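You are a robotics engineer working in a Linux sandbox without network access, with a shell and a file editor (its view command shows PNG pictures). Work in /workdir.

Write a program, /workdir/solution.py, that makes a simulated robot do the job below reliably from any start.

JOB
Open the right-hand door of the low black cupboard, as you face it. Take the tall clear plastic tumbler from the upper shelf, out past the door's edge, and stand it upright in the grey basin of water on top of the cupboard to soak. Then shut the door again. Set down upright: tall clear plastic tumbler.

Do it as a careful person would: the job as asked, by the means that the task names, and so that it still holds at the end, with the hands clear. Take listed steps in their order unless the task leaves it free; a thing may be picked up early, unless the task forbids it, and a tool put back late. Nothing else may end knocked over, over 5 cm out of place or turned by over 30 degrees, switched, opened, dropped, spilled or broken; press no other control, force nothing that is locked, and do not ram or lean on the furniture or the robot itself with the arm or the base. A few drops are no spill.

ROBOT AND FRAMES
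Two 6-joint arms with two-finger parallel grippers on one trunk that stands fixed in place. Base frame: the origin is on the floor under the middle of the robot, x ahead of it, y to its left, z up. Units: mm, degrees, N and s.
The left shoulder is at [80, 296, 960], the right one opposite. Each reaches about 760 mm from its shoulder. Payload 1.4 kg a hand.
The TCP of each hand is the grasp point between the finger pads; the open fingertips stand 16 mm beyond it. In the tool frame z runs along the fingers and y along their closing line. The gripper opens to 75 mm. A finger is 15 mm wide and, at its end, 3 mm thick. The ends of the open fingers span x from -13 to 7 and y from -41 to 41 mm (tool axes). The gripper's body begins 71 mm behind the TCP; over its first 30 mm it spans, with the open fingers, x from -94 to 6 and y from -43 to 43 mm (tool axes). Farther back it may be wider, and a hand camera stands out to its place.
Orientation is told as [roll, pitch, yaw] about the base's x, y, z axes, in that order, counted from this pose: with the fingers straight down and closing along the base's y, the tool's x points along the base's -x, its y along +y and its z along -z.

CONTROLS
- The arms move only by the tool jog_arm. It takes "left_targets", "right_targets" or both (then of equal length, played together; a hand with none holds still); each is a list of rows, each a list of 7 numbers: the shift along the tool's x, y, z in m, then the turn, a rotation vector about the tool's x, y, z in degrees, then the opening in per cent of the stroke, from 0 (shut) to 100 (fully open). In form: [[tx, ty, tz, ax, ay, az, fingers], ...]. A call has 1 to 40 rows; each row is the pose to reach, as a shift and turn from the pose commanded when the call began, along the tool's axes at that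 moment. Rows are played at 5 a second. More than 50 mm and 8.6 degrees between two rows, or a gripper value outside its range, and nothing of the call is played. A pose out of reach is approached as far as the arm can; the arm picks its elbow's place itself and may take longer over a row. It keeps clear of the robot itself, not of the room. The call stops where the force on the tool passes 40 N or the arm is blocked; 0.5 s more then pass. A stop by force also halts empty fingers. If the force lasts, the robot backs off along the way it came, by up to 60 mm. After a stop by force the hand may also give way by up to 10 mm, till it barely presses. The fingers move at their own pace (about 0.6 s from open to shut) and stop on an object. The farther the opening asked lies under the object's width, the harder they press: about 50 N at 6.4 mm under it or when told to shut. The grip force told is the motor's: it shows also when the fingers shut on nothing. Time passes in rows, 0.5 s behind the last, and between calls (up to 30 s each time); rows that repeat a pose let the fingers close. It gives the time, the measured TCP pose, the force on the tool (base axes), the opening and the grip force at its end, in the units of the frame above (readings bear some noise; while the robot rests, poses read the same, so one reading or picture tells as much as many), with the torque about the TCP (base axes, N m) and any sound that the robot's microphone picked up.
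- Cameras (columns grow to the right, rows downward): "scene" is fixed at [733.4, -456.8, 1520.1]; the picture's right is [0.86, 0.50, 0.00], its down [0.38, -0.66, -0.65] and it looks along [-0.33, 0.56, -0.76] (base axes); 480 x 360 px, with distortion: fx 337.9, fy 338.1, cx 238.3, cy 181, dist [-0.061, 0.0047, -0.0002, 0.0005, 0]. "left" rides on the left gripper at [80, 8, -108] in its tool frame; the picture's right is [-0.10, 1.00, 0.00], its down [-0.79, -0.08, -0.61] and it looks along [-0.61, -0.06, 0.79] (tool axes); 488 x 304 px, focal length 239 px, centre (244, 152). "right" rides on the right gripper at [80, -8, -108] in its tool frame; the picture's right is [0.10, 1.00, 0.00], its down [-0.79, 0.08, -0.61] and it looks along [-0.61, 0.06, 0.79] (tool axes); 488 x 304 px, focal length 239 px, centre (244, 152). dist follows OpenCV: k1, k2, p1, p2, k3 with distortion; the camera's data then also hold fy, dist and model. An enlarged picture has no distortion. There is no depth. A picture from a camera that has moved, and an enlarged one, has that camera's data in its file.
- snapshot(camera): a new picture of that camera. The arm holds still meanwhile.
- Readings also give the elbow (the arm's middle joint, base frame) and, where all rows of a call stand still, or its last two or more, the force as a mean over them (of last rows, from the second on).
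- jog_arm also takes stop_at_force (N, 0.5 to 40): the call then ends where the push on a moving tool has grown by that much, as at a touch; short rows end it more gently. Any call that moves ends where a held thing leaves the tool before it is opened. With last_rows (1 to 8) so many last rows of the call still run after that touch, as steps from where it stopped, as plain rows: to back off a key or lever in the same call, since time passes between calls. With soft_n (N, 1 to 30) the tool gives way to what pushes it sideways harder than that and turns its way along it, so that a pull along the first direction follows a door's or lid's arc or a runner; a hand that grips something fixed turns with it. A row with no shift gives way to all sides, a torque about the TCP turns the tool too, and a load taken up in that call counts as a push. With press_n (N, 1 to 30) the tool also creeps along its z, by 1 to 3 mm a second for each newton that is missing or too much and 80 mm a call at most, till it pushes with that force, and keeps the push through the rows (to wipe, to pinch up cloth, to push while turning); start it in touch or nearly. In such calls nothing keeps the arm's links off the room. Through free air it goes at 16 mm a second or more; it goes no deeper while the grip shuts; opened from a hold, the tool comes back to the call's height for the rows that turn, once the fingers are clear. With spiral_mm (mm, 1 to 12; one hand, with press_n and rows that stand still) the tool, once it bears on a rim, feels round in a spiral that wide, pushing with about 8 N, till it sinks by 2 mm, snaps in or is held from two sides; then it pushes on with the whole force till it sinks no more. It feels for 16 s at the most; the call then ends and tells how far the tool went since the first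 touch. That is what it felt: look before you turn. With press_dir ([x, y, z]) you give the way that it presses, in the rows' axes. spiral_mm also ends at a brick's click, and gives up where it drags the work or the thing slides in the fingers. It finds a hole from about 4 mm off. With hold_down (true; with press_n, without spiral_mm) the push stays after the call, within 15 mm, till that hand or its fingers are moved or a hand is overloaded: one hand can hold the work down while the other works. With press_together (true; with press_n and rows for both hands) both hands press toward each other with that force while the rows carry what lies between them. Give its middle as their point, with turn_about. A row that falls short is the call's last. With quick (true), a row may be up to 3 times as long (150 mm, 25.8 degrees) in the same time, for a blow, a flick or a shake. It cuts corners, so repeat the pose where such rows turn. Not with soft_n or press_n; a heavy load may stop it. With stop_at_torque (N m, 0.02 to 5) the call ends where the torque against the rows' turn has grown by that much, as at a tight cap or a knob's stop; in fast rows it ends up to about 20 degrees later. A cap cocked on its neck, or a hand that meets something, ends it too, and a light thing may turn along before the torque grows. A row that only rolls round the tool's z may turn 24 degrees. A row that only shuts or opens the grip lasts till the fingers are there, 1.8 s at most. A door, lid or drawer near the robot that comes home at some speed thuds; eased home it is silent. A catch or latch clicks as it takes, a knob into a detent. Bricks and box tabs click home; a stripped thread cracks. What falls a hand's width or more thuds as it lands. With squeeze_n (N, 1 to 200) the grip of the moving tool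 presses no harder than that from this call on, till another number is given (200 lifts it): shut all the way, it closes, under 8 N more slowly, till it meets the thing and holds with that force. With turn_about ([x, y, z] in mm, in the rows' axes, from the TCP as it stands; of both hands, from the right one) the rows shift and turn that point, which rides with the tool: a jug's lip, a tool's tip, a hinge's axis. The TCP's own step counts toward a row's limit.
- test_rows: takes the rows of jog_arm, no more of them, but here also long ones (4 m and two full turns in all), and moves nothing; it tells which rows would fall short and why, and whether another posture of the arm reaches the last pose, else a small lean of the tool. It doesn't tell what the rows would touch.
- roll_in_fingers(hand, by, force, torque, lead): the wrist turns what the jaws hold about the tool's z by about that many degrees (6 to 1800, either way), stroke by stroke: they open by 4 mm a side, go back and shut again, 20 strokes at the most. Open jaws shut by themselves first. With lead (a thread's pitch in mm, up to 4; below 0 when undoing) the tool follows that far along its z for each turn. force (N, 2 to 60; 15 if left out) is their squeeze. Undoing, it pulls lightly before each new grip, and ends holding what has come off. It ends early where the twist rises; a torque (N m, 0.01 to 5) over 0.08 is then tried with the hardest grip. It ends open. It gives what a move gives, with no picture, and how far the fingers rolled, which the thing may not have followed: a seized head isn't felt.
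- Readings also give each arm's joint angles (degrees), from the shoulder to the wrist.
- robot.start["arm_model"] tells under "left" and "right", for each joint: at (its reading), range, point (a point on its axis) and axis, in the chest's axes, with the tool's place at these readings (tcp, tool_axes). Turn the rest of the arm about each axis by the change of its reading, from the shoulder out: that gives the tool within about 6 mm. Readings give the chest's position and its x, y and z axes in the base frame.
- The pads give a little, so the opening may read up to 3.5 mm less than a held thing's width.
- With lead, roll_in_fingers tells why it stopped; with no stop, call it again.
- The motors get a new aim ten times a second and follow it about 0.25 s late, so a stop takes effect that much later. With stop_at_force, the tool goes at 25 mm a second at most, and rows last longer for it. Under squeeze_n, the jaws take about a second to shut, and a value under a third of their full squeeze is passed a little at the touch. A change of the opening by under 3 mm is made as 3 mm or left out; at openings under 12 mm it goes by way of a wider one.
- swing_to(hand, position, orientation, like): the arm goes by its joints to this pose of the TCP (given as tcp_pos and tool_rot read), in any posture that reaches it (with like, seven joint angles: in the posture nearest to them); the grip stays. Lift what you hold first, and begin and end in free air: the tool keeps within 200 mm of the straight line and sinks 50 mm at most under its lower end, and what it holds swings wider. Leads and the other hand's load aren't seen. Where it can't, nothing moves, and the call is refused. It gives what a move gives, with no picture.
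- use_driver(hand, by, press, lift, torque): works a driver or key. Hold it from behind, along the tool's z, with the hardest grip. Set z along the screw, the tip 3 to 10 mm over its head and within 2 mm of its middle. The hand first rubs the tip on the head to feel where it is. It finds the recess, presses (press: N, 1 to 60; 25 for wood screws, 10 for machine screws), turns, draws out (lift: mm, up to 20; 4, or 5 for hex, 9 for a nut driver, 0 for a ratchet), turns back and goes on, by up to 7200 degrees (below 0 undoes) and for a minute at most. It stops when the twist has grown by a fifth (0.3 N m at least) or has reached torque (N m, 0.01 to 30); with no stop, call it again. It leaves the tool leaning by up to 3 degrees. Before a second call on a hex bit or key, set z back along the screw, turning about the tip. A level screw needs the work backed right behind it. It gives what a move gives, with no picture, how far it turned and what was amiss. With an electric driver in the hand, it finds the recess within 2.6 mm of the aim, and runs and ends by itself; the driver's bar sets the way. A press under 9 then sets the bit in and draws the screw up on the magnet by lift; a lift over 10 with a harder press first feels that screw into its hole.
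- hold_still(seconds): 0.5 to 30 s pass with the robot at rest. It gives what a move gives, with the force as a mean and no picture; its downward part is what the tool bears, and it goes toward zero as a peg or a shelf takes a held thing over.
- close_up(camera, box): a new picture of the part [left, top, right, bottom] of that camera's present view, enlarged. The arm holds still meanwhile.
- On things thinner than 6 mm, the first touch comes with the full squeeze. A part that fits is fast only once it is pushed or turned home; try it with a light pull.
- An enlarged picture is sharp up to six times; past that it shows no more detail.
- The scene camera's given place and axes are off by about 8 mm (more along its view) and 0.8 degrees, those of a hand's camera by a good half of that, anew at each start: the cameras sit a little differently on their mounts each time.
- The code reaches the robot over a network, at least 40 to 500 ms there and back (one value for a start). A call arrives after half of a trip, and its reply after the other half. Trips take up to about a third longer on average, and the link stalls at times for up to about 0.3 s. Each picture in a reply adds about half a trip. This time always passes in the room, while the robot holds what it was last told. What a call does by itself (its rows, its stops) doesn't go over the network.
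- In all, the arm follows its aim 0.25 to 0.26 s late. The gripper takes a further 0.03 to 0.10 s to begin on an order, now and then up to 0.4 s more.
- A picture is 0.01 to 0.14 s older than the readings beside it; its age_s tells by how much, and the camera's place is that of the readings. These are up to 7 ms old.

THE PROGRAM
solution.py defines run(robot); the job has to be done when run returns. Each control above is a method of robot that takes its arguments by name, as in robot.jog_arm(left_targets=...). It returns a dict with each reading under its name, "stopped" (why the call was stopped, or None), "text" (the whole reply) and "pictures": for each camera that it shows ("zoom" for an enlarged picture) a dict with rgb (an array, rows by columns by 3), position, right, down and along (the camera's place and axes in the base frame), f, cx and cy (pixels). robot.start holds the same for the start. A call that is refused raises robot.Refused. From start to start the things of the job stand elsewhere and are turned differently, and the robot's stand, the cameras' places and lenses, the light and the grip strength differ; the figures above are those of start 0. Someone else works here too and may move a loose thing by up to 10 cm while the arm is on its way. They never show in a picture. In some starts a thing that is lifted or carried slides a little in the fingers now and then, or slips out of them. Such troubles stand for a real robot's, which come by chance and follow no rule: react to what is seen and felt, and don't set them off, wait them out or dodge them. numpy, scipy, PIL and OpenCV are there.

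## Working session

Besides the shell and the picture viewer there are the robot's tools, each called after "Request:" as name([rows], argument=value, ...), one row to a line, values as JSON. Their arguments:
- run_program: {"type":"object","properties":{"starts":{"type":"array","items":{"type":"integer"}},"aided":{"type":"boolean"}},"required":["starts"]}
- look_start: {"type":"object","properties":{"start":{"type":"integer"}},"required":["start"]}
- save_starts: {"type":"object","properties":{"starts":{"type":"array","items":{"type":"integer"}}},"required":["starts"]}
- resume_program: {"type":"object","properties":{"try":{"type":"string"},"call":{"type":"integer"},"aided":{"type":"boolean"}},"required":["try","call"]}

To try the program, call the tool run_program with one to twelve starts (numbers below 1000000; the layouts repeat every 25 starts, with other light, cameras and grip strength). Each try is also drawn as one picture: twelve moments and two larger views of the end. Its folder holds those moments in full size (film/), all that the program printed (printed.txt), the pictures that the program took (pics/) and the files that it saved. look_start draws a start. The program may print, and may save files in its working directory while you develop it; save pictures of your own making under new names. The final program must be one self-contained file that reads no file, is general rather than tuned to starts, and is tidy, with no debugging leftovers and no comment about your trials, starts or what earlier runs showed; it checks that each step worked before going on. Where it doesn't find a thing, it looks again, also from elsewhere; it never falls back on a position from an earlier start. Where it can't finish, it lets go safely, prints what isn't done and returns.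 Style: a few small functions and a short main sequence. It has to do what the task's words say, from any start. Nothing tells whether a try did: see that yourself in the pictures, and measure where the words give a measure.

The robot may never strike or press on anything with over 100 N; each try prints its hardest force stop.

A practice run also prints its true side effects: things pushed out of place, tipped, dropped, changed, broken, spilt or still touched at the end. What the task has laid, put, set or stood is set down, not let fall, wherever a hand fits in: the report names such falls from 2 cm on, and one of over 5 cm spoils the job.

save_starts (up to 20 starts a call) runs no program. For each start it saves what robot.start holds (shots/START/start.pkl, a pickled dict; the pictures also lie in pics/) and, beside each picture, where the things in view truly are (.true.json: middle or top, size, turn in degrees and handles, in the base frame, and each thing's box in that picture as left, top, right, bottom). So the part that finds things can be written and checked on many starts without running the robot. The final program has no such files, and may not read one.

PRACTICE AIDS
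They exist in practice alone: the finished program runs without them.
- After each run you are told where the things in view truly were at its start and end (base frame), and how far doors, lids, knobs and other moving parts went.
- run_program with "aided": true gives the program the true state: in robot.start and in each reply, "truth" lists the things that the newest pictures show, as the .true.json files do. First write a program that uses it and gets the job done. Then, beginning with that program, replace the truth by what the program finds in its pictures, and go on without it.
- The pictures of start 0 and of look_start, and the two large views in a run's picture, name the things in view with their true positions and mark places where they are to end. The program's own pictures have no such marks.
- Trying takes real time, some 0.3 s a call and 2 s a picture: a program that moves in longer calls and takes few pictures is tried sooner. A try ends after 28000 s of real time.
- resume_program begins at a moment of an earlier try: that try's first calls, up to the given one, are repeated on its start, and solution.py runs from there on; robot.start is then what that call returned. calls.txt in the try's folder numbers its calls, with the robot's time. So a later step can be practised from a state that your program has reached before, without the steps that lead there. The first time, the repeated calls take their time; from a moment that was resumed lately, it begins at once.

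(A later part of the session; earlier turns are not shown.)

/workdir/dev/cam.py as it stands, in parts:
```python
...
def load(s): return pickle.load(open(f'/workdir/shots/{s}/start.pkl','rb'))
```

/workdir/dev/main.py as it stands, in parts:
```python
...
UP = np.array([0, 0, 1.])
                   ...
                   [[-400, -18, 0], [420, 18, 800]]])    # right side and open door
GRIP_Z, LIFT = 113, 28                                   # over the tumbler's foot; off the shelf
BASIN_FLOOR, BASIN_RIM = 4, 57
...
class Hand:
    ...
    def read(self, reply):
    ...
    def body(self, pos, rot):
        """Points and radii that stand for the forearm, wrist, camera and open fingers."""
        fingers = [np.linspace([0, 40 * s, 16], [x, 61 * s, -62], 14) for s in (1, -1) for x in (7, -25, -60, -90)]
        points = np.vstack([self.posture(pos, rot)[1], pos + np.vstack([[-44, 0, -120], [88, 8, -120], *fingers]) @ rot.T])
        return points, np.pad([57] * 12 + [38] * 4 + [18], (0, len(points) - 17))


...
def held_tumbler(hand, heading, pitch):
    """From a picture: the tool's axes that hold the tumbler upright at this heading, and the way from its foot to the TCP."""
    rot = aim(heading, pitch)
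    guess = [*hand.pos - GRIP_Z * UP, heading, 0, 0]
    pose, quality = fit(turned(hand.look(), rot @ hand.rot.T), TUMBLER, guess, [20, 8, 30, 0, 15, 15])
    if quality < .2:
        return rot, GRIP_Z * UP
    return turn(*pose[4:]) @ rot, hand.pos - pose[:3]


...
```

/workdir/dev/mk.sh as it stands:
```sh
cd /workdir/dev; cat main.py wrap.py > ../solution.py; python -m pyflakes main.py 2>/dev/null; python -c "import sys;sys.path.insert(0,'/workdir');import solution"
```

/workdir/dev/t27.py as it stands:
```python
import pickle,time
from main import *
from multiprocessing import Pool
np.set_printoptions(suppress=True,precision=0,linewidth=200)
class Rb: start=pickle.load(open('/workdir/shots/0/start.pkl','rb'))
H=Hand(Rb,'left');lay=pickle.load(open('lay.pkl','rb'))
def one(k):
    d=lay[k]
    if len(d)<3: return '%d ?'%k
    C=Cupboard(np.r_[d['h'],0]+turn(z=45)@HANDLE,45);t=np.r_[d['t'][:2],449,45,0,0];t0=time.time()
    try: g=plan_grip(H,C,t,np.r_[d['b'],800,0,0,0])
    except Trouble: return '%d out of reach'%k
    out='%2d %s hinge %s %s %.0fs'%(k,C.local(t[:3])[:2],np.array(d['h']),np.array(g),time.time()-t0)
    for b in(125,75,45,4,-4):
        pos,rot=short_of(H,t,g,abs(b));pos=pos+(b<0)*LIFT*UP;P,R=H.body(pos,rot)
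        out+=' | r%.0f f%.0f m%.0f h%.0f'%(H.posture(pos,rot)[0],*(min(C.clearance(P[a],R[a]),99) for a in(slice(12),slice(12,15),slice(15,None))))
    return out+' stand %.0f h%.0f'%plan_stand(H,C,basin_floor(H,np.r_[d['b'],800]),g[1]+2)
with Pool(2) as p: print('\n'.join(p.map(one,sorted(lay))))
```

View /workdir/pics/sheet.png

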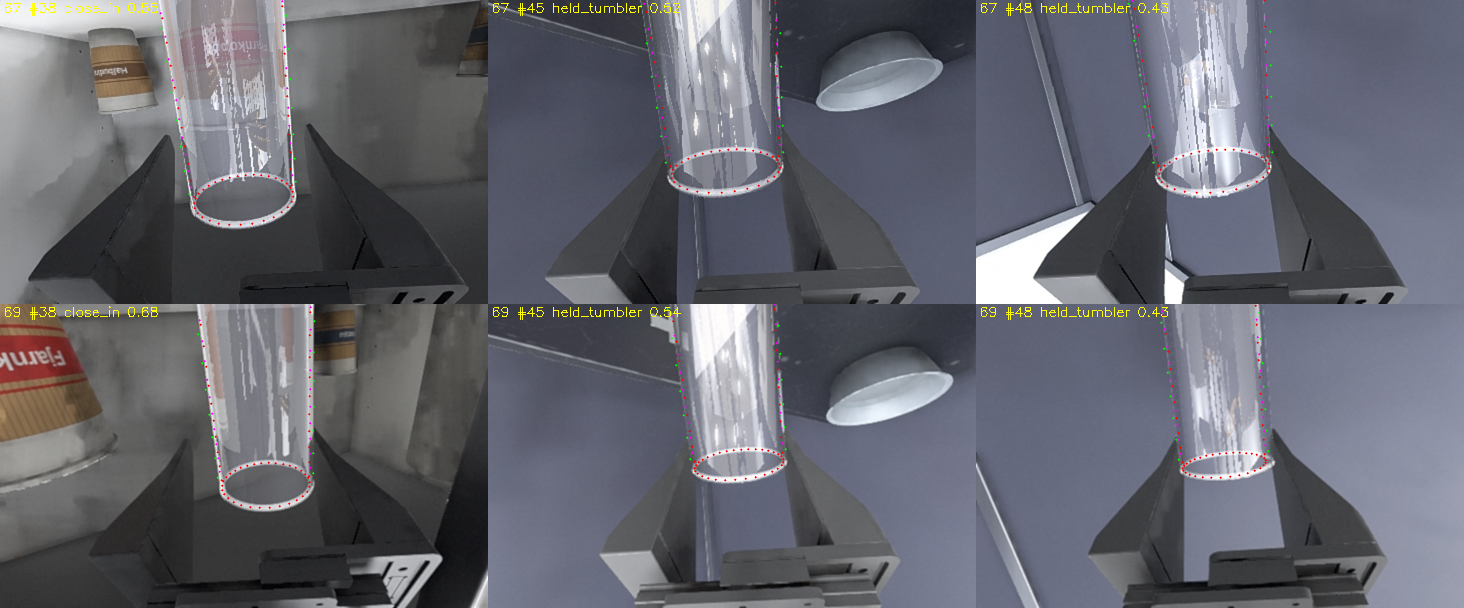

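```bash
cd /workdir/dev; sed -i 's/^GRIP_Z, LIFT = 113, 28 /GRIP_Z, LIFT = 100, 28 /; s/\[88, 8, -120\], \*fingers/[87, 8, -117], *fingers/; s/\[38\] \* 4 + \[18\]/[38] * 4 + [25]/' main.py; grep -n "GRIP_Z, LIFT\|87, 8\|\[25\]" main.py; python t27.py | sed -E 's/ \| r[0-9-]+ f[0-9-]+ m[0-9-]+ h[0-9-]+//;s/ \| r[0-9-]+ f[0-9-]+ m[0-9-]+ h[0-9-]+//'
```

```text
26:GRIP_Z, LIFT = 100, 28                                   # over the tumbler's foot; off the shelf
315:        points = np.vstack([self.posture(pos, rot)[1], pos + np.vstack([[-44, 0, -120], [87, 8, -117], *fingers]) @ rot.T])
316:        return points, np.pad([57] * 12 + [38] * 4 + [25], (0, len(points) - 17))
 0 [ 63. 276.] hinge [633.  41.] [45 20  0] 5s | r24 f90 m99 h62 | r25 f55 m69 h62 | r27 f58 m52 h62 stand 30 h39
 1 [ 62. 249.] hinge [669.  77.] [45 20  0] 5s | r25 f99 m99 h90 | r23 f70 m65 h89 | r30 f71 m49 h89 stand 30 h45
 2 [ 63. 301.] hinge [633.  42.] [45 20  0] 5s | r25 f74 m99 h39 | r19 f49 m67 h37 | r19 f49 m51 h37 stand 30 h45
 3 [ 63. 275.] hinge [704. -29.] [45 20  0] 5s | r22 f88 m99 h64 | r22 f63 m76 h63 | r25 f62 m58 h63 stand 30 h45
 4 [ 60. 228.] hinge [704.  41.] [45 20  0] 5s | r22 f99 m99 h95 | r19 f77 m71 h95 | r26 f74 m54 h97 stand 30 h39
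 5 [ 64. 256.] hinge [633.  41.] [45 20  0] 5s | r24 f92 m99 h83 | r25 f57 m70 h82 | r28 f59 m53 h82 stand 30 h45
 6 [ 63. 286.] hinge [704. -29.] [45 12  0] 5s | r15 f83 m99 h57 | r16 f54 m94 h52 | r19 f56 m77 h52 stand 15 h18
 7 [ 62. 359.] hinge [633.  42.] [75 20  5] 5s | r4 f50 m99 h24 | r18 f20 m93 h6 | r18 f19 m82 h6 stand 30 h45
 8 [111. 356.] hinge [598.  77.] [69 12  0] 5s | r11 f31 m91 h22 | r16 f-0 m58 h16 | r16 f4 m30 h16 stand 23 h45
 9 [ 52. 277.] hinge [704. -29.] [45 16  0] 5s | r18 f96 m99 h67 | r20 f67 m95 h61 | r21 f70 m78 h61 stand 20 h12
10 [ 64. 358.] hinge [633.  41.] [75 20  5] 5s | r4 f49 m99 h26 | r18 f18 m94 h8 | r18 f18 m82 h8 stand 30 h42
11 [ 64. 267.] hinge [633. 112.] [45 20  0] 5s | r14 f89 m98 h71 | r13 f57 m61 h71 | r13 f61 m45 h71 stand 30 h45
12 [ 63. 262.] hinge [669.   6.] [45 20  0] 5s | r23 f95 m99 h76 | r24 f62 m73 h76 | r26 f62 m56 h76 stand 30 h39
13 [ 63. 308.] hinge [704. -29.] [45 20  0] 5s | r23 f68 m99 h32 | r24 f41 m73 h30 | r26 f41 m56 h30 stand 30 h45
14 [ 63. 366.] hinge [669.  77.] [81 16  5] 5s | r2 f47 m99 h23 | r14 f21 m99 h6 | r14 f18 m88 h6 stand 30 h45
15 [105. 180.] hinge [669.   6.] [45 20  0] 5s | r15 f65 m64 h95 | r10 f35 m47 h62 | r17 f29 m23 h82 stand 30 h27
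16 [ 84. 121.] hinge [633. 112.] [39 20  0] 4s | r21 f90 m41 h50 | r18 f59 m41 h46 | r24 f56 m31 h46 stand 30 h45
17 [ 62. 279.] hinge [704.  42.] [45 20  0] 5s | r25 f91 m99 h60 | r23 f68 m66 h59 | r29 f69 m50 h59 stand 20 h12
18 [ 63. 262.] hinge [669.  77.] [45 20  0] 5s | r25 f99 m99 h76 | r24 f68 m64 h76 | r28 f69 m48 h76 stand 30 h45
19 [ 95. 363.] hinge [633.  42.] [72 12  5] 4s | r10 f37 m99 h22 | r11 f12 m81 h11 | r11 f13 m65 h11 stand 23 h45
20 [ 63. 252.] hinge [775. -29.] [33 20  0] 4s | r15 f65 m99 h69 | r10 f40 m65 h73 | r18 f45 m50 h73 stand 30 h27
21 [ 63. 281.] hinge [598.  77.] [45 20  0] 5s | r16 f82 m99 h58 | r10 f45 m65 h57 | r10 f51 m49 h57 stand 30 h45
22 [ 55. 264.] hinge [704. -29.] [45 20  0] 5s | r21 f99 m99 h76 | r21 f70 m83 h74 | r24 f68 m66 h74 stand 30 h24
23 [ 64. 283.] hinge [633.  41.] [45 20  0] 4s | r25 f86 m99 h56 | r25 f54 m68 h55 | r25 f57 m51 h55 stand 30 h45
24 [ 76. 118.] hinge [669.  77.] [36 20  0] 4s | r16 f99 m47 h51 | r11 f70 m45 h45 | r19 f64 m39 h45 stand 30 h45
```

```bash
cd /workdir/dev; python - <<'E'
s=open('main.py').read()
s=s.replace("guess = [*hand.pos - GRIP_Z * UP, heading, 0, 0]","guess = [*hand.pos - (GRIP_Z + 15) * UP, heading, 0, 0]")
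s=s.replace("TUMBLER, guess, [20, 8, 30, 0, 15, 15])\n    if quality < .2:","TUMBLER, guess, [30, 12, 35, 0, 22, 22])\n    if quality < .25:")
open('main.py','w').write(s)
E
sh mk.sh
```

```text
(no output)
```

Request:
run_program(starts=[65,56,69,83,84,89,91,92,96,97])

```text
start 65: the program ran to its end; ended at 129 s after 88 calls; force stops 0; side effects: none; picture: runs/021_start65/film.png
truly, at the start (base frame, mm): right black cupboard door middle [534.0, 153.0, 441.0], turned to 0.0 degrees (shut 0.0, open 108.0); water basin top [737.0, 229.0, 804.0], turned -89.0 degrees; carton front flap middle [432.0, 431.0, 998.0], turned to -0.0 degrees (shut 0.0, open 200.0); carton right flap middle [502.0, 398.0, 994.0], turned to -0.0 degrees (shut 0.0, open 200.0); spares carton middle [467.0, 453.0, 896.0], turned -57.0 degrees; carton back flap middle [501.0, 475.0, 998.0], turned to -0.0 degrees (shut 0.0, open 200.0)
truly, at the end (base frame, mm): right black cupboard door middle [534.0, 153.0, 441.0], turned to 0.0 degrees (shut 0.0, open 108.0); tall tumbler middle [738.0, 214.0, 874.0], turned -134.0 degrees; water basin top [737.0, 229.0, 804.0], turned -89.0 degrees; carton front flap middle [432.0, 431.0, 998.0], turned to -0.0 degrees (shut 0.0, open 200.0); carton right flap middle [502.0, 398.0, 994.0], turned to -0.0 degrees (shut 0.0, open 200.0); carton back flap middle [501.0, 475.0, 998.0], turned to -0.0 degrees (shut 0.0, open 200.0); spares carton middle [467.0, 453.0, 896.0], turned -57.0 degrees; left black cupboard door middle [252.0, 435.0, 441.0], turned to 0.0 degrees (shut 0.0, open 108.0); water basin middle [737.0, 229.0, 829.0], turned -89.0 degrees
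truly, parts that move: right black cupboard door turns from 0 (shut) to 108 (open) degrees: 0 at the start, 0 to 87.8 on the way, 0 at the end; carton front flap turns from 0 (shut) to 200 (open) degrees: -0 at the start, -0 to -0 on the way, -0 at the end; carton right flap turns from 0 (shut) to 200 (open) degrees: -0 at the start, -0 to -0 on the way, -0 at the end; carton back flap turns from 0 (shut) to 200 (open) degrees: -0 at the start, -0 to -0 on the way, -0 at the end; left black cupboard door turns from 0 (shut) to 108 (open) degrees: 0 at the start, 0 to 0 on the way, 0 at the end

start 56: the program ran to its end; ended at 139 s after 84 calls; force stops 0; side effects: none; picture: runs/021_start56/film.png
truly, at the start (base frame, mm): right black cupboard door middle [569.0, 118.0, 441.0], turned to 0.0 degrees (shut 0.0, open 108.0); water basin top [787.0, 245.0, 804.0], turned 28.0 degrees; carton front flap middle [468.0, 395.0, 998.0], turned to -0.0 degrees (shut 0.0, open 200.0); carton right flap middle [537.0, 363.0, 994.0], turned to -0.0 degrees (shut 0.0, open 200.0); spares carton middle [502.0, 417.0, 896.0], turned -57.0 degrees; carton back flap middle [536.0, 439.0, 998.0], turned to -0.0 degrees (shut 0.0, open 200.0)
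truly, at the end (base frame, mm): right black cupboard door middle [569.0, 118.0, 441.0], turned to 0.0 degrees (shut 0.0, open 108.0); tall tumbler middle [795.0, 233.0, 874.0], turned -82.0 degrees; water basin top [787.0, 245.0, 804.0], turned 28.0 degrees; carton front flap middle [468.0, 395.0, 998.0], turned to -0.0 degrees (shut 0.0, open 200.0); carton right flap middle [537.0, 363.0, 994.0], turned to -0.0 degrees (shut 0.0, open 200.0); carton back flap middle [536.0, 439.0, 998.0], turned to -0.0 degrees (shut 0.0, open 200.0); spares carton middle [502.0, 417.0, 896.0], turned -57.0 degrees; left black cupboard door middle [287.0, 400.0, 441.0], turned to 0.0 degrees (shut 0.0, open 108.0)
truly, parts that move: right black cupboard door turns from 0 (shut) to 108 (open) degrees: 0 at the start, 0 to 89 on the way, 0 at the end; carton front flap turns from 0 (shut) to 200 (open) degrees: -0 at the start, -0 to -0 on the way, -0 at the end; carton right flap turns from 0 (shut) to 200 (open) degrees: -0 at the start, -0 to -0 on the way, -0 at the end; carton back flap turns from 0 (shut) to 200 (open) degrees: -0 at the start, -0 to -0 on the way, -0 at the end; left black cupboard door turns from 0 (shut) to 108 (open) degrees: 0 at the start, 0 to 0 on the way, 0 at the end

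start 69: the program ran to its end; ended at 135 s after 83 calls; force stops 0; side effects: none; picture: runs/021_start69/film.png
truly, at the start (base frame, mm): right black cupboard door middle [499.0, 188.0, 441.0], turned to 0.0 degrees (shut 0.0, open 108.0); carton front flap middle [397.0, 466.0, 998.0], turned to -0.0 degrees (shut 0.0, open 200.0); carton right flap middle [467.0, 433.0, 994.0], turned to -0.0 degrees (shut 0.0, open 200.0); spares carton middle [431.0, 488.0, 896.0], turned -57.0 degrees; carton back flap middle [465.0, 510.0, 998.0], turned to -0.0 degrees (shut 0.0, open 200.0); water basin middle [699.0, 352.0, 829.0], turned 12.0 degrees
truly, at the end (base frame, mm): right black cupboard door middle [499.0, 188.0, 441.0], turned to 0.0 degrees (shut 0.0, open 108.0); tall tumbler middle [694.0, 358.0, 874.0], turned 95.0 degrees; water basin top [699.0, 352.0, 804.0], turned 12.0 degrees; carton front flap middle [397.0, 466.0, 998.0], turned to -0.0 degrees (shut 0.0, open 200.0); carton right flap middle [467.0, 433.0, 994.0], turned to -0.0 degrees (shut 0.0, open 200.0); carton back flap middle [465.0, 510.0, 998.0], turned to -0.0 degrees (shut 0.0, open 200.0); spares carton middle [431.0, 488.0, 896.0], turned -57.0 degrees; left black cupboard door middle [217.0, 470.0, 441.0], turned to 0.0 degrees (shut 0.0, open 108.0)
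truly, parts that move: right black cupboard door turns from 0 (shut) to 108 (open) degrees: 0 at the start, 0 to 89.6 on the way, 0 at the end; carton front flap turns from 0 (shut) to 200 (open) degrees: -0 at the start, -0 to -0 on the way, -0 at the end; carton right flap turns from 0 (shut) to 200 (open) degrees: -0 at the start, -0 to -0 on the way, -0 at the end; carton back flap turns from 0 (shut) to 200 (open) degrees: -0 at the start, -0 to -0 on the way, -0 at the end; left black cupboard door turns from 0 (shut) to 108 (open) degrees: 0 at the start, 0 to 0 on the way, 0 at the end

start 83: the program ran to its end; ended at 125 s after 85 calls; force stops 0; side effects: none; picture: runs/021_start83/film.png
truly, at the start (base frame, mm): right black cupboard door middle [463.0, 224.0, 441.0], turned to 0.0 degrees (shut 0.0, open 108.0); water basin top [584.0, 351.0, 804.0], turned 68.0 degrees; carton right flap middle [431.0, 469.0, 994.0], turned to -0.0 degrees (shut 0.0, open 200.0); carton front flap middle [362.0, 501.0, 998.0], turned to -0.0 degrees (shut 0.0, open 200.0); spares carton middle [396.0, 523.0, 896.0], turned -57.0 degrees; carton back flap middle [430.0, 545.0, 998.0], turned to -0.0 degrees (shut 0.0, open 200.0); water basin middle [584.0, 351.0, 829.0], turned 68.0 degrees
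truly, at the end (base frame, mm): right black cupboard door middle [463.0, 224.0, 441.0], turned to 0.0 degrees (shut 0.0, open 108.0); tall tumbler middle [579.0, 347.0, 874.0], turned 96.0 degrees; water basin top [584.0, 351.0, 804.0], turned 68.0 degrees; carton right flap middle [431.0, 469.0, 994.0], turned to -0.0 degrees (shut 0.0, open 200.0); carton front flap middle [362.0, 501.0, 998.0], turned to -0.0 degrees (shut 0.0, open 200.0); carton back flap middle [430.0, 545.0, 998.0], turned to -0.0 degrees (shut 0.0, open 200.0); spares carton middle [396.0, 523.0, 896.0], turned -57.0 degrees; water basin middle [584.0, 351.0, 829.0], turned 68.0 degrees; left black cupboard door middle [181.0, 506.0, 441.0], turned to 0.0 degrees (shut 0.0, open 108.0)
truly, parts that move: right black cupboard door turns from 0 (shut) to 108 (open) degrees: 0 at the start, 0 to 90.1 on the way, 0 at the end; carton right flap turns from 0 (shut) to 200 (open) degrees: -0 at the start, -0 to -0 on the way, -0 at the end; carton front flap turns from 0 (shut) to 200 (open) degrees: -0 at the start, -0 to -0 on the way, -0 at the end; carton back flap turns from 0 (shut) to 200 (open) degrees: -0 at the start, -0 to -0 on the way, -0 at the end; left black cupboard door turns from 0 (shut) to 108 (open) degrees: 0 at the start, 0 to 0 on the way, 0 at the end

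start 84: the program ran to its end; ended at 132 s after 87 calls; force stops 0; side effects: none; picture: runs/021_start84/film.png
truly, at the start (base frame, mm): right black cupboard door middle [569.0, 118.0, 441.0], turned to 0.0 degrees (shut 0.0, open 108.0); water basin top [780.0, 234.0, 804.0], turned 21.0 degrees; carton front flap middle [468.0, 395.0, 998.0], turned to -0.0 degrees (shut 0.0, open 200.0); carton right flap middle [537.0, 363.0, 994.0], turned to -0.0 degrees (shut 0.0, open 200.0); carton left flap middle [466.0, 472.0, 994.0], turned to -0.0 degrees (shut 0.0, open 200.0); spares carton middle [502.0, 417.0, 896.0], turned -57.0 degrees; carton back flap middle [536.0, 440.0, 998.0], turned to -0.0 degrees (shut 0.0, open 200.0)
truly, at the end (base frame, mm): right black cupboard door middle [569.0, 118.0, 441.0], turned to 0.0 degrees (shut 0.0, open 108.0); tall tumbler middle [780.0, 234.0, 874.0], turned -60.0 degrees; water basin top [780.0, 234.0, 804.0], turned 21.0 degrees; carton front flap middle [468.0, 395.0, 998.0], turned to -0.0 degrees (shut 0.0, open 200.0); carton right flap middle [537.0, 363.0, 994.0], turned to -0.0 degrees (shut 0.0, open 200.0); carton left flap middle [466.0, 472.0, 994.0], turned to -0.0 degrees (shut 0.0, open 200.0); carton back flap middle [536.0, 440.0, 998.0], turned to -0.0 degrees (shut 0.0, open 200.0); spares carton middle [502.0, 417.0, 896.0], turned -57.0 degrees; left black cupboard door middle [287.0, 400.0, 441.0], turned to 0.0 degrees (shut 0.0, open 108.0)
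truly, parts that move: right black cupboard door turns from 0 (shut) to 108 (open) degrees: 0 at the start, 0 to 88.5 on the way, 0 at the end; carton front flap turns from 0 (shut) to 200 (open) degrees: -0 at the start, -0 to -0 on the way, -0 at the end; carton right flap turns from 0 (shut) to 200 (open) degrees: -0 at the start, -0 to -0 on the way, -0 at the end; carton left flap turns from 0 (shut) to 200 (open) degrees: -0 at the start, -0 to -0 on the way, -0 at the end; carton back flap turns from 0 (shut) to 200 (open) degrees: -0 at the start, -0 to -0 on the way, -0 at the end; left black cupboard door turns from 0 (shut) to 108 (open) degrees: 0 at the start, 0 to 0 on the way, 0 at the end

start 89: the program ran to its end; ended at 127 s after 85 calls; force stops 0; side effects: none; picture: runs/021_start89/film.png
truly, at the start (base frame, mm): right black cupboard door middle [534.0, 224.0, 441.0], turned to 0.0 degrees (shut 0.0, open 108.0); water basin top [727.0, 346.0, 804.0], turned -31.0 degrees; carton front flap middle [433.0, 501.0, 998.0], turned to -0.0 degrees (shut 0.0, open 200.0); carton right flap middle [502.0, 469.0, 994.0], turned to -0.0 degrees (shut 0.0, open 200.0); spares carton middle [467.0, 523.0, 896.0], turned -57.0 degrees; carton back flap middle [501.0, 545.0, 998.0], turned to -0.0 degrees (shut 0.0, open 200.0)
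truly, at the end (base frame, mm): right black cupboard door middle [534.0, 224.0, 441.0], turned to 0.0 degrees (shut 0.0, open 108.0); tall tumbler middle [715.0, 351.0, 874.0], turned -85.0 degrees; water basin top [727.0, 346.0, 804.0], turned -32.0 degrees; carton front flap middle [433.0, 501.0, 998.0], turned to -0.0 degrees (shut 0.0, open 200.0); carton right flap middle [502.0, 469.0, 994.0], turned to -0.0 degrees (shut 0.0, open 200.0); carton back flap middle [501.0, 545.0, 998.0], turned to -0.0 degrees (shut 0.0, open 200.0); spares carton middle [467.0, 523.0, 896.0], turned -57.0 degrees; left black cupboard door middle [252.0, 506.0, 441.0], turned to 0.0 degrees (shut 0.0, open 108.0); water basin middle [727.0, 346.0, 829.0], turned -32.0 degrees
truly, parts that move: right black cupboard door turns from 0 (shut) to 108 (open) degrees: 0 at the start, 0 to 88.8 on the way, 0 at the end; carton front flap turns from 0 (shut) to 200 (open) degrees: -0 at the start, -0 to -0 on the way, -0 at the end; carton right flap turns from 0 (shut) to 200 (open) degrees: -0 at the start, -0 to -0 on the way, -0 at the end; carton back flap turns from 0 (shut) to 200 (open) degrees: -0 at the start, -0 to -0 on the way, -0 at the end; left black cupboard door turns from 0 (shut) to 108 (open) degrees: 0 at the start, 0 to 0 on the way, 0 at the end

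start 91: the program ran to its end; ended at 138 s after 84 calls; force stops 0; side effects: none; picture: runs/021_start91/film.png
truly, at the start (base frame, mm): right black cupboard door middle [498.0, 259.0, 441.0], turned to 0.0 degrees (shut 0.0, open 108.0); water basin top [610.0, 298.0, 804.0], turned -4.0 degrees; carton right flap middle [467.0, 504.0, 994.0], turned to -0.0 degrees (shut 0.0, open 200.0); carton front flap middle [397.0, 537.0, 998.0], turned to -0.0 degrees (shut 0.0, open 200.0); water basin middle [610.0, 298.0, 829.0], turned -4.0 degrees; spares carton middle [431.0, 559.0, 896.0], turned -57.0 degrees; carton back flap middle [465.0, 581.0, 998.0], turned to -0.0 degrees (shut 0.0, open 200.0)
truly, at the end (base frame, mm): right black cupboard door middle [498.0, 259.0, 441.0], turned to 0.0 degrees (shut 0.0, open 108.0); tall tumbler middle [608.0, 302.0, 874.0], turned -41.0 degrees; water basin top [610.0, 298.0, 804.0], turned -4.0 degrees; carton right flap middle [467.0, 504.0, 994.0], turned to -0.0 degrees (shut 0.0, open 200.0); carton front flap middle [397.0, 537.0, 998.0], turned to -0.0 degrees (shut 0.0, open 200.0); water basin middle [610.0, 298.0, 829.0], turned -4.0 degrees; carton back flap middle [465.0, 581.0, 998.0], turned to -0.0 degrees (shut 0.0, open 200.0); spares carton middle [431.0, 559.0, 896.0], turned -57.0 degrees; left black cupboard door middle [217.0, 541.0, 441.0], turned to 0.0 degrees (shut 0.0, open 108.0)
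truly, parts that move: right black cupboard door turns from 0 (shut) to 108 (open) degrees: 0 at the start, 0 to 90 on the way, 0 at the end; carton right flap turns from 0 (shut) to 200 (open) degrees: -0 at the start, -0 to -0 on the way, -0 at the end; carton front flap turns from 0 (shut) to 200 (open) degrees: -0 at the start, -0 to -0 on the way, -0 at the end; carton back flap turns from 0 (shut) to 200 (open) degrees: -0 at the start, -0 to -0 on the way, -0 at the end; left black cupboard door turns from 0 (shut) to 108 (open) degrees: 0 at the start, 0 to 0 on the way, 0 at the end

start 92: the program ran to its end; ended at 141 s after 84 calls; force stops 0; side effects: none; picture: runs/021_start92/film.png
truly, at the start (base frame, mm): right black cupboard door middle [569.0, 189.0, 441.0], turned to 0.0 degrees (shut 0.0, open 108.0); carton front flap middle [468.0, 466.0, 998.0], turned to -0.0 degrees (shut 0.0, open 200.0); carton right flap middle [537.0, 434.0, 994.0], turned to -0.0 degrees (shut 0.0, open 200.0); spares carton middle [502.0, 488.0, 896.0], turned -57.0 degrees; carton back flap middle [536.0, 510.0, 998.0], turned to -0.0 degrees (shut 0.0, open 200.0)
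truly, at the end (base frame, mm): right black cupboard door middle [569.0, 189.0, 441.0], turned to 0.0 degrees (shut 0.0, open 108.0); tall tumbler middle [771.0, 335.0, 874.0], turned -75.0 degrees; water basin top [776.0, 337.0, 804.0], turned 91.0 degrees; carton front flap middle [468.0, 466.0, 998.0], turned to -0.0 degrees (shut 0.0, open 200.0); carton right flap middle [537.0, 434.0, 994.0], turned to -0.0 degrees (shut 0.0, open 200.0); carton back flap middle [536.0, 510.0, 998.0], turned to -0.0 degrees (shut 0.0, open 200.0); spares carton middle [502.0, 488.0, 896.0], turned -57.0 degrees; left black cupboard door middle [287.0, 470.0, 441.0], turned to 0.0 degrees (shut 0.0, open 108.0)
truly, parts that move: right black cupboard door turns from 0 (shut) to 108 (open) degrees: 0 at the start, 0 to 89.8 on the way, 0 at the end; carton front flap turns from 0 (shut) to 200 (open) degrees: -0 at the start, -0 to -0 on the way, -0 at the end; carton right flap turns from 0 (shut) to 200 (open) degrees: -0 at the start, -0 to -0 on the way, -0 at the end; carton back flap turns from 0 (shut) to 200 (open) degrees: -0 at the start, -0 to -0 on the way, -0 at the end; left black cupboard door turns from 0 (shut) to 108 (open) degrees: 0 at the start, 0 to 0 on the way, 0 at the end

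start 96: the program ran to its end; ended at 122 s after 84 calls; force stops 0; side effects: none; picture: runs/021_start96/film.png
truly, at the start (base frame, mm): right black cupboard door middle [463.0, 224.0, 441.0], turned to 0.0 degrees (shut 0.0, open 108.0); water basin top [612.0, 307.0, 804.0], turned 141.0 degrees; carton front flap middle [362.0, 501.0, 998.0], turned to -0.0 degrees (shut 0.0, open 200.0); carton right flap middle [431.0, 469.0, 994.0], turned to -0.0 degrees (shut 0.0, open 200.0); carton back flap middle [430.0, 545.0, 998.0], turned to -0.0 degrees (shut 0.0, open 200.0); spares carton middle [396.0, 523.0, 896.0], turned -57.0 degrees; water basin middle [612.0, 307.0, 829.0], turned 141.0 degrees
truly, at the end (base frame, mm): right black cupboard door middle [463.0, 224.0, 441.0], turned to 0.0 degrees (shut 0.0, open 108.0); tall tumbler middle [622.0, 313.0, 874.0], turned -45.0 degrees; water basin top [612.0, 307.0, 804.0], turned 140.0 degrees; carton right flap middle [431.0, 469.0, 994.0], turned to -0.0 degrees (shut 0.0, open 200.0); carton front flap middle [362.0, 501.0, 998.0], turned to -0.0 degrees (shut 0.0, open 200.0); carton back flap middle [430.0, 545.0, 998.0], turned to -0.0 degrees (shut 0.0, open 200.0); spares carton middle [396.0, 523.0, 896.0], turned -57.0 degrees; water basin middle [612.0, 307.0, 829.0], turned 140.0 degrees; left black cupboard door middle [181.0, 506.0, 441.0], turned to 0.0 degrees (shut 0.0, open 108.0)
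truly, parts that move: right black cupboard door turns from 0 (shut) to 108 (open) degrees: 0 at the start, 0 to 88.4 on the way, 0 at the end; carton front flap turns from 0 (shut) to 200 (open) degrees: -0 at the start, -0 to -0 on the way, -0 at the end; carton right flap turns from 0 (shut) to 200 (open) degrees: -0 at the start, -0 to -0 on the way, -0 at the end; carton back flap turns from 0 (shut) to 200 (open) degrees: -0 at the start, -0 to -0 on the way, -0 at the end; left black cupboard door turns from 0 (shut) to 108 (open) degrees: 0 at the start, 0 to 0 on the way, 0 at the end

start 97: the program ran to its end; ended at 151 s after 83 calls; force stops 0; side effects: none; picture: runs/021_start97/film.png
truly, at the start (base frame, mm): right black cupboard door middle [569.0, 118.0, 441.0], turned to 0.0 degrees (shut 0.0, open 108.0); water basin top [723.0, 163.0, 804.0], turned -68.0 degrees; carton front flap middle [468.0, 395.0, 998.0], turned to -0.0 degrees (shut 0.0, open 200.0); carton right flap middle [537.0, 363.0, 994.0], turned to -0.0 degrees (shut 0.0, open 200.0); spares carton middle [502.0, 417.0, 896.0], turned -57.0 degrees; carton back flap middle [536.0, 439.0, 998.0], turned to -0.0 degrees (shut 0.0, open 200.0)
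truly, at the end (base frame, mm): right black cupboard door middle [569.0, 118.0, 441.0], turned to 0.0 degrees (shut 0.0, open 108.0); tall tumbler middle [714.0, 178.0, 874.0], turned 32.0 degrees; water basin top [723.0, 163.0, 804.0], turned -68.0 degrees; carton front flap middle [468.0, 395.0, 998.0], turned to -0.0 degrees (shut 0.0, open 200.0); carton right flap middle [537.0, 363.0, 994.0], turned to -0.0 degrees (shut 0.0, open 200.0); carton back flap middle [536.0, 439.0, 998.0], turned to -0.0 degrees (shut 0.0, open 200.0); spares carton middle [502.0, 417.0, 896.0], turned -57.0 degrees; left black cupboard door middle [287.0, 400.0, 441.0], turned to 0.0 degrees (shut 0.0, open 108.0); water basin middle [723.0, 163.0, 829.0], turned -68.0 degrees
truly, parts that move: right black cupboard door turns from 0 (shut) to 108 (open) degrees: 0 at the start, 0 to 87 on the way, 0 at the end; carton front flap turns from 0 (shut) to 200 (open) degrees: -0 at the start, -0 to -0 on the way, -0 at the end; carton right flap turns from 0 (shut) to 200 (open) degrees: -0 at the start, -0 to -0 on the way, -0 at the end; carton back flap turns from 0 (shut) to 200 (open) degrees: -0 at the start, -0 to -0 on the way, -0 at the end; carton left flap turns from 0 (shut) to 200 (open) degrees: -0 at the start, -0 to -0 on the way, -0 at the end; left black cupboard door turns from 0 (shut) to 108 (open) degrees: 0 at the start, 0 to 0 on the way, 0 at the end
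```

```bash
cd /workdir; python dev/rep.py '021*' | cut -c1-200; for s in 89 96 97; do echo $s; grep -E "stand_in|lower|held|find_basin" runs/021_start$s/notes.txt | cut -c1-112 | sed -n '3,40p' | awk 'NR<=8 || NR>=16'; done
```

```text
021_start56 find_cD:73 calibrF:79,88 grip_hD:79,62 find_bB:71,77 find_tF:52 close_T:60,72,72,74,65 held_tT:55,45 check_B:74 check_T:48
       plan [45.3 12. 0. ] local [ 66. 263. 456.] hinge [695. -13. 0.] yaw 45.3
      width 56.0..56.0 stems [101, 101] tilts [[-1.0, 3.0], [-2.0, 4.0]]
      shut calls 8 click at [7]
021_start65 find_cD:71 calibrF:81,89 grip_hD:75,62 find_bB:75,62 find_tF:50 close_T:71,48,64,62,69,61 held_tT:54,46 check_B:76 check_T:41
       plan [26.6 12. 0. ] local [171. 155. 448.] hinge [662. 12. 0.] yaw 44.6
       plan [44.6 16. 0. ] local [104. 170. 455.] hinge [662. 12. 0.] yaw 44.6
      width 55.9..55.9 stems [99, 100] tilts [[-2.0, 0.0], [-1.0, 2.0]]
      shut calls 7 click at [6]
021_start69 find_cD:75 calibrF:82,87 grip_hD:73,65 find_bB:74,73 find_tF:49 close_T:64,79,79,76,70 held_tT:61,47 check_B:77 check_T:46
       plan [72. 12. 5.] local [ 95. 360. 454.] hinge [629. 51. -0.] yaw 45.0
       74 shut_door t116 r [ 405. -224. 668.] hd 88 pt 29 err [ -3. 1. -12.] 3 F [ 0. -1. -1.] w 18.0 ["right hand out of reach, approached as far as the arm can: row 1 (row 1: the arm can't take that
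      width 54.8..55.5 stems [114, 112] tilts [[-3.0, 3.0], [-4.0, 4.0]]
      shut calls 8 click at [7]
021_start83 find_cD:68 calibrF:83,84 grip_hD:77,67 find_bB:76,80 find_tF:49 close_T:63,72,69,69,66 held_tT:62,50 check_B:81 check_T:48
       plan [66.2 12. 0. ] local [ 93. 349. 445.] hinge [596. 93. 0.] yaw 45.2
      width 54.7..55.3 stems [109, 109] tilts [[-5.0, 6.0], [-5.0, 6.0]]
      shut calls 9 click at [8]
021_start84 find_cD:80 calibrF:81,88 grip_hD:81,63 find_bB:77,76 find_tF:53 close_T:60,68,69,74,65 held_tT:59,52 check_B:77 check_T:51
       plan [44.6 12. 0. ] local [ 78. 274. 458.] hinge [702. -26. 0.] yaw 44.6
      width 54.7..56.0 stems [96, 89] tilts [[-2.0, 4.0], [-2.0, 4.0]]
      shut calls 9 click at [8]
021_start89 find_cD:70 calibrF:84,85 grip_hD:76,63 find_bB:78,76 find_tF:56 close_T:65,81,76,77,69 held_tT:60,48 check_B:82 check_T:46
       plan [78.4 16. 5. ] local [ 72. 357. 447.] hinge [660. 86. 0.] yaw 45.4
      width 54.7..55.6 stems [99, 96] tilts [[-5.0, 4.0], [-5.0, 5.0]]
      shut calls 8 click at [7]
021_start91 find_cD:71 calibrF:87,87 grip_hD:77,63 find_bB:77,64 find_tF:38,50 close_T:60,72,70,70,61 held_tT:55,52 check_B:80 check_T:49
       plan [36.4 20. 0. ] local [ 76. 103. 452.] hinge [625. 128. 0.] yaw 45.4
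      width 55.9..55.9 stems [98, 98] tilts [[-1.0, -0.0], [-0.0, 1.0]]
      shut calls 7 click at [6]
021_start92 find_cD:73 calibrF:84,88 grip_hD:80,61 find_bB:78,77 find_tF:51 close_T:59,74,74,73,68 held_tT:62,55 check_B:79 check_T:45
       plan [44.9 20. 0. ] local [ 63. 282. 445.] hinge [708. 46. 0.] yaw 44.9
      width 55.6..56.0 stems [100, 100] tilts [[-0.0, -0.0], [-0.0, -0.0]]
      shut calls 7 click at [6]
021_start96 find_cD:67 calibrF:84,85 grip_hD:75,64 find_bB:78,68 find_tF:57 close_T:67,71,75,75,69 held_tT:56,47 check_B:83 check_T:48
       plan [44.7 20. 0. ] local [ 59. 260. 458.] hinge [591. 82. 0.] yaw 44.7
      width 55.9..55.9 stems [100, 100] tilts [[0.0, -1.0], [1.0, 0.0]]
      shut calls 9 click at [8]
021_start97 find_cD:69 calibrF:77,88 grip_hD:63,62 find_bB:77,64 find_tF:56 close_T:62,75,75,75,71 held_tT:55,51 check_B:79 check_T:44
       plan [45.2 20. 0. ] local [ 55. 238. 449.] hinge [685. -9. 0.] yaw 45.2
      width 55.8..55.8 stems [98, 100] tilts [[-1.0, -1.0], [-0.0, -1.0]]
      shut calls 7 click at [6]
89
 42 stand_in_basin t70 l [403. 156. 993.] hd 46 pt 17 err [-2.  1. -7.] 1 F [ 1. -3. -1.] w 54.7  
 43 find_basin     t73 l [472. 184. 977.] hd -4 pt 50 err [-3.  0. -3.] 0 F [-5.  2. -3.] w 54.7  
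    fit find_basin ['BASIN'] q 0.76 [724.9 357.7 795.3  45.4   1.2  -0.9] -guess [ 95. -53.  -5.]
    fit held_tumbler ['TUMBLER'] q 0.60 [474.6 187.3 878.6  45.4  -4.6   4.1] -guess [ 2.  4. 16.]
 46 stand_in_basin t78 l [604. 246. 997.] hd 45 pt 17 err [-3. -0. -3.] 1 F [-9.  5. -2.] w 54.7  
 47 stand_in_basin t79 l [707. 352. 995.] hd 45 pt 24 err [-1. -1.  1.] 0 F [-11.   2.  -3.] w 54.7  
    fit held_tumbler ['TUMBLER'] q 0.48 [709.6 353.9 898.3  45.4  -5.3   5.5] -guess [ 2.  2. 19.]
 49 lower_until_it t81 l [708. 354. 978.] hd 45 pt 25 err [-1. -2.  3.] 0 F [-14.   1.  -3.] w 54.7  
 57 lower_until_it t88 l [712. 355. 938.] hd 45 pt 25 err [-1. -1.  4.] 0 F [ 2. -1.  1.] w 54.7  
 58 lower_until_it t89 l [712. 355. 934.] hd 45 pt 25 err [-1. -1.  4.] 0 F [ 5. -0.  1.] w 54.7  
 59 lower_until_it t90 l [712. 355. 931.] hd 45 pt 25 err [-1. -1.  6.] 0 F [ 6. -1.  0.] w 54.7  
 60 lower_until_it t90 l [712. 354. 923.] hd 45 pt 25 err [-1. -1.  3.] 1 F [ 0. -1.  1.] w 54.7  
 61 lower_until_it t91 l [712. 355. 919.] hd 45 pt 25 err [-1. -1.  4.] 0 F [ 2. -1.  3.] w 54.7  
 62 lower_until_it t92 l [712. 355. 916.] hd 45 pt 25 err [-1. -1.  7.] 0 F [-1. -1.  1.] w 54.7  
 63 lower_until_it t93 l [712. 355. 911.] hd 45 pt 25 err [-1. -1.  6.] 0 F [ 0. -1.  2.] w 54.9  
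 64 lower_until_it t94 l [713. 355. 907.] hd 45 pt 25 err [-0. -1.  7.] 0 F [ 1. -1.  1.] w 54.9  
 65 lower_until_it t95 l [714. 355. 905.] hd 45 pt 25 err [ 1. -1. 10.] 0 F [1. 0. 2.] w 54.9  
 66 lower_until_it t96 l [714. 355. 902.] hd 45 pt 24 err [ 1. -1. 12.] 1 F [ 0. -1.  1.] w 54.9  
 67 lower_until_it t96 l [716. 355. 901.] hd 45 pt 24 err [ 3. -1. 16.] 1 F [-2.  0.  3.] w 54.9  
 68 lower_until_it t97 l [718. 354. 901.] hd 45 pt 23 err [ 5. -1. 21.] 2 F [ 1. -1.  4.] w 54.9  
 69 lower_until_it t98 l [718. 355. 901.] hd 45 pt 23 err [ 5. -1. 12.] 2 F [-2.  1.  0.] w 54.9  
 70 stand_in_basin t99 l [715. 355. 898.] hd 45 pt 24 err [ 2. -0.  8.] 1 F [-7.  0. -0.] w 74.8  
 71 stand_in_basin t102 l [678. 316. 950.] hd 45 pt 25 err [ 3.  0. -5.] 1 F [7. 0. 0.] w 74.8  
 72 stand_in_basin t103 l [608. 243. 996.] hd 45 pt 16 err [ 1. -3. -5.] 1 F [ 8. -3.  0.] w 74.8  
96
 42 stand_in_basin t67 l [337. 155. 993.] hd 39 pt 21 err [-0.  1. -7.] 1 F [-1.  2. -3.] w 55.9  
 43 find_basin     t69 l [405. 182. 978.] hd -5 pt 50 err [-3. -0. -2.] 0 F [-2. -0. -2.] w 55.9  
    fit find_basin ['BASIN'] q 0.68 [609.6 309.1 806.8  44.7  -0.9   3.8] -guess [ 45. -98.   7.]
    fit held_tumbler ['TUMBLER'] q 0.56 [404.  183.6 878.6  44.7   0.2  -0.7] -guess [-1.  2. 15.]
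 46 stand_in_basin t74 l [ 492.  203. 1009.] hd 45 pt 21 err [-2.  2. -3.] 1 F [ 0.  1. -1.] w 55.9  
 47 stand_in_basin t76 l [ 598.  306. 1003.] hd 44 pt 17 err [-4.  1. -2.] 1 F [-3.  1.  2.] w 55.9  
    fit held_tumbler ['TUMBLER'] q 0.47 [598.9 308.  903.8  44.7   0.9   0.4] -guess [ 1.  2. 15.]
 49 lower_until_it t78 l [602. 306. 988.] hd 44 pt 17 err [-0. -0.  4.] 0 F [ 0. -0.  2.] w 55.9  
 57 lower_until_it t85 l [601. 306. 945.] hd 44 pt 17 err [-1. -1.  2.] 1 F [ 4. -1.  1.] w 55.9  
 58 lower_until_it t86 l [602. 305. 941.] hd 44 pt 17 err [-0. -1.  3.] 0 F [-1. -1.  1.] w 55.9  
 59 lower_until_it t86 l [601. 306. 936.] hd 44 pt 17 err [-1. -0.  3.] 0 F [ 0. -2.  2.] w 55.9  
 60 lower_until_it t87 l [602. 306. 932.] hd 44 pt 17 err [-1. -0.  4.] 0 F [ 0. -1.  2.] w 55.9  
 61 lower_until_it t88 l [602. 305. 928.] hd 44 pt 17 err [-0. -2.  4.] 0 F [ 1. -2.  3.] w 55.9  
 62 lower_until_it t89 l [603. 305. 922.] hd 44 pt 16 err [ 1. -1.  4.] 0 F [ 0. -1.  2.] w 55.9  
 63 lower_until_it t90 l [604. 305. 919.] hd 44 pt 16 err [ 2. -1.  6.] 1 F [-0. -1.  3.] w 55.9  
 64 lower_until_it t91 l [605. 305. 917.] hd 44 pt 16 err [ 2. -2.  9.] 1 F [ 1. -1.  2.] w 55.9  
 65 lower_until_it t91 l [606. 305. 917.] hd 44 pt 16 err [ 4. -1. 13.] 2 F [-1. -1.  2.] w 55.9  
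 66 lower_until_it t92 l [608. 306. 917.] hd 44 pt 15 err [ 6. -1. 18.] 3 F [ 0. -1.  5.] w 55.9  
 67 lower_until_it t93 l [608. 306. 917.] hd 44 pt 15 err [ 6. -1.  9.] 3 F [-4. -0.  1.] w 55.9  
 68 stand_in_basin t94 l [604. 306. 912.] hd 44 pt 16 err [ 2. -1.  4.] 1 F [-1. -0.  0.] w 74.9  
 69 stand_in_basin t96 l [565. 268. 966.] hd 44 pt 17 err [ 1. -0. -7.] 1 F [ 6. -2. -3.] w 74.9  
 70 stand_in_basin t98 l [ 496.  200. 1003.] hd 45 pt 21 err [  2.  -1. -10.] 1 F [-1.  2. -2.] w 74.9  
97
 42 stand_in_basin t82 l [430.  60. 988.] hd 40 pt 21 err [ -1.  -1. -12.] 1 F [-1.  2. -3.] w 55.8  
 43 find_basin     t85 l [497.  89. 979.] hd -4 pt 50 err [-4.  0. -1.] 0 F [-9.  5. -4.] w 55.8  
    fit find_basin ['BASIN'] q 0.64 [718.2 177.  799.9  45.2   1.3  -0. ] -guess [  63. -139.   -0.]
    fit held_tumbler ['TUMBLER'] q 0.55 [502.3  92.2 880.5  27.2  -0.7  -1.4] -guess [ 6.  3. 17.]
 46 stand_in_basin t91 l [ 596.   71. 1002.] hd 27 pt 21 err [-1.  1. -2.] 1 F [-8.  7. -3.] w 55.8  
 47 stand_in_basin t93 l [701. 175. 994.] hd 27 pt 20 err [-3.  1. -1.] 0 F [-13.   4.  -2.] w 55.8  
    fit held_tumbler ['TUMBLER'] q 0.51 [703.6 177.2 894.4  27.2  -0.3  -0.7] -guess [ 2.  2. 15.]
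 49 lower_until_it t96 l [705. 176. 977.] hd 27 pt 20 err [-3. -1.  3.] 0 F [ 6. -4.  2.] w 55.8  
 57 lower_until_it t105 l [706. 174. 938.] hd 27 pt 20 err [-2. -2.  4.] 0 F [ 3. -2.  0.] w 55.8  
 58 lower_until_it t106 l [707. 175. 935.] hd 27 pt 20 err [-1. -1.  5.] 0 F [ 0. -1.  1.] w 55.8  
 59 lower_until_it t108 l [708. 174. 929.] hd 27 pt 20 err [-1. -2.  5.] 0 F [-6.  1.  2.] w 55.8  
 60 lower_until_it t109 l [707. 174. 923.] hd 27 pt 20 err [-1. -2.  3.] 0 F [1. 0. 0.] w 55.8  
 61 lower_until_it t110 l [708. 174. 920.] hd 27 pt 20 err [-1. -2.  5.] 0 F [0. 0. 1.] w 55.8  
 62 lower_until_it t111 l [708. 174. 916.] hd 27 pt 20 err [-1. -2.  6.] 0 F [-0. -1.  2.] w 55.8  
 63 lower_until_it t112 l [708. 174. 911.] hd 27 pt 20 err [-0. -2.  7.] 0 F [-4.  2.  3.] w 55.8  
 64 lower_until_it t114 l [708. 174. 907.] hd 27 pt 20 err [-0. -2.  7.] 0 F [-0.  0.  1.] w 55.8  
 65 lower_until_it t115 l [710. 173. 905.] hd 26 pt 20 err [ 1. -3. 10.] 1 F [-2.  0.  2.] w 55.8  
 66 lower_until_it t116 l [711. 173. 904.] hd 26 pt 19 err [ 3. -3. 15.] 1 F [ 1. -1.  2.] w 55.8  
 67 lower_until_it t117 l [712. 173. 904.] hd 26 pt 19 err [ 4. -3. 19.] 2 F [-0. -0.  3.] w 55.8  
 68 lower_until_it t118 l [712. 172. 904.] hd 26 pt 19 err [ 3. -4. 10.] 2 F [-4.  1. -0.] w 55.8  
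 69 stand_in_basin t120 l [710. 173. 902.] hd 26 pt 19 err [ 2. -3.  8.] 1 F [-2.  1. -0.] w 74.6  
 70 stand_in_basin t122 l [663. 150. 954.] hd 27 pt 20 err [ 4. -1. -6.] 0 F [ 6. -3. -0.] w 74.6  
 71 stand_in_basin t124 l [598.  67. 998.] hd 27 pt 20 err [ 1. -3. -6.] 1 F [-4.  6. -1.] w 74.6  
```

```bash
cd /workdir; python - <<'E'
import pickle,glob,numpy as np
np.set_printoptions(suppress=True,precision=0,linewidth=200)
for r in sorted(glob.glob('runs/021*')):
    L=pickle.load(open(r+'/log.pkl','rb'))
    J=[o for k,o in L if k=='jog_arm']
    i=[n for n,o in enumerate(J) if o['left_tcp_pos'][2]<1100][0]-1
    print(r[5:],np.array(J[i]['right_tcp_pos']),np.array(J[i]['right_joint angles']),np.array(J[i]['right_ft_force']),J[i]['right_gripper_width'],J[i]['right_torque'])
    for o in J:
        if 'out of reach' in o['text']: print([l for l in o['text'].split('\n') if 'out of' in l],o['right_joint angles'])
E
grep -E "pull_door|shut_door" runs/021_start69/notes.txt | cut -c1-120 | tail -12
```

```text
021_start56 [ 471. -294.  659.] [ -16.   71.    0.   83.   42.   31. -110.] [-6.  2. -6.] 11.2 [0.54, -0.62, -0.03]
021_start65 [ 431. -260.  672.] [ -13.   64.    0.   97.   34.   29. -106.] [-4.  5.  1.] 11.8 [0.02, 0.13, -0.1]
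021_start69 [ 405. -224.  669.] [  -8.   61.    0.  108.   23.   30. -103.] [-0.  7. -5.] 11.0 [0.12, 0.29, 0.06]
["right hand out of reach, approached as far as the arm can: row 1 (row 1: the arm can't take that pose from this posture; short by 0.0 mm and 3.0 degrees)"] [-8.0, 61.1, 0.0, 107.3, 22.7, 29.5, -103.0]
021_start83 [ 376. -188.  668.] [  -2.   59.    0.  115.   15.   29. -105.] [-6.  2.  1.] 11.3 [1.0, -0.8, 0.23]
021_start84 [ 471. -298.  674.] [ -17.   70.    0.   81.   46.   29. -108.] [-4.  5.  1.] 11.8 [0.04, 0.19, -0.01]
021_start89 [ 437. -194.  674.] [ -3.  63.   0. 100.  22.  28. -98.] [-8. -0.  4.] 12.0 [0.29, -0.63, 0.04]
021_start91 [ 405. -152.  667.] [  4.  61.   0. 106.  16.  30. -96.] [-1.  4. -4.] 10.7 [0.33, -0.09, 0.05]
021_start92 [ 481. -225.  681.] [ -8.  68.   0.  86.  34.  26. -98.] [-8.  2.  3.] 11.2 [0.38, -0.18, 0.06]
021_start96 [ 363. -192.  671.] [ -3.  58.   0. 117.  17.  30. -99.] [3. 8. 1.] 11.8 [-0.64, 0.92, 0.23]
021_start97 [ 457. -292.  653.] [ -16.   70.    0.   86.   40.   33. -111.] [-9.  4. -5.] 11.2 [0.44, -0.62, 0.09]
 19 pull_door      t28 r [290. -45. 671.] hd 99 pt 26 err [ 1. -3. -9.] 2 F [ 1.  2. -7.] w 11.2  
 20 pull_door      t29 r [ 317. -115.  670.] hd 95 pt 28 err [  2.  -4. -10.] 3 F [  1.   4. -10.] w 11.2  
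 21 pull_door      t31 r [ 358. -177.  668.] hd 89 pt 29 err [  1.  -5. -12.] 4 F [ 3.  5. -8.] w 11.0  
 22 pull_door      t32 r [ 405. -224.  669.] hd 88 pt 29 err [ -3.   1. -11.] 3 F [-0.  7. -5.] w 11.0  
 74 shut_door      t116 r [ 405. -224.  668.] hd 88 pt 29 err [ -3.   1. -12.] 3 F [ 0. -1. -1.] w 18.0  ["right hand ou
 75 shut_door      t125 r [319. 221. 698.] hd 80 pt 20 err [ 3.  0. 18.] 1 F [-1. -4.  3.] w 18.0  
 76 shut_door      t126 r [322. 230. 698.] hd 79 pt 20 err [ 2.  1. 18.] 1 F [-2. -4.  5.] w 18.0  
 77 shut_door      t127 r [328. 234. 698.] hd 77 pt 20 err [ 2.  1. 18.] 1 F [-2. -4.  3.] w 18.0  
 78 shut_door      t128 r [330. 238. 698.] hd 76 pt 20 err [ 2.  1. 18.] 1 F [-1. -2.  1.] w 18.0  
 79 shut_door      t129 r [332. 242. 699.] hd 75 pt 20 err [ 2.  2. 19.] 1 F [-1. -3.  2.] w 18.0  
 80 shut_door      t130 r [336. 246. 699.] hd 74 pt 19 err [ 3.  2. 19.] 1 F [-2. -4.  2.] w 18.0  
 81 shut_door      t131 r [341. 248. 699.] hd 73 pt 20 err [ 6. -0. 19.] 1 F [-1. -4.  4.] w 18.0  ['heard: click']
```

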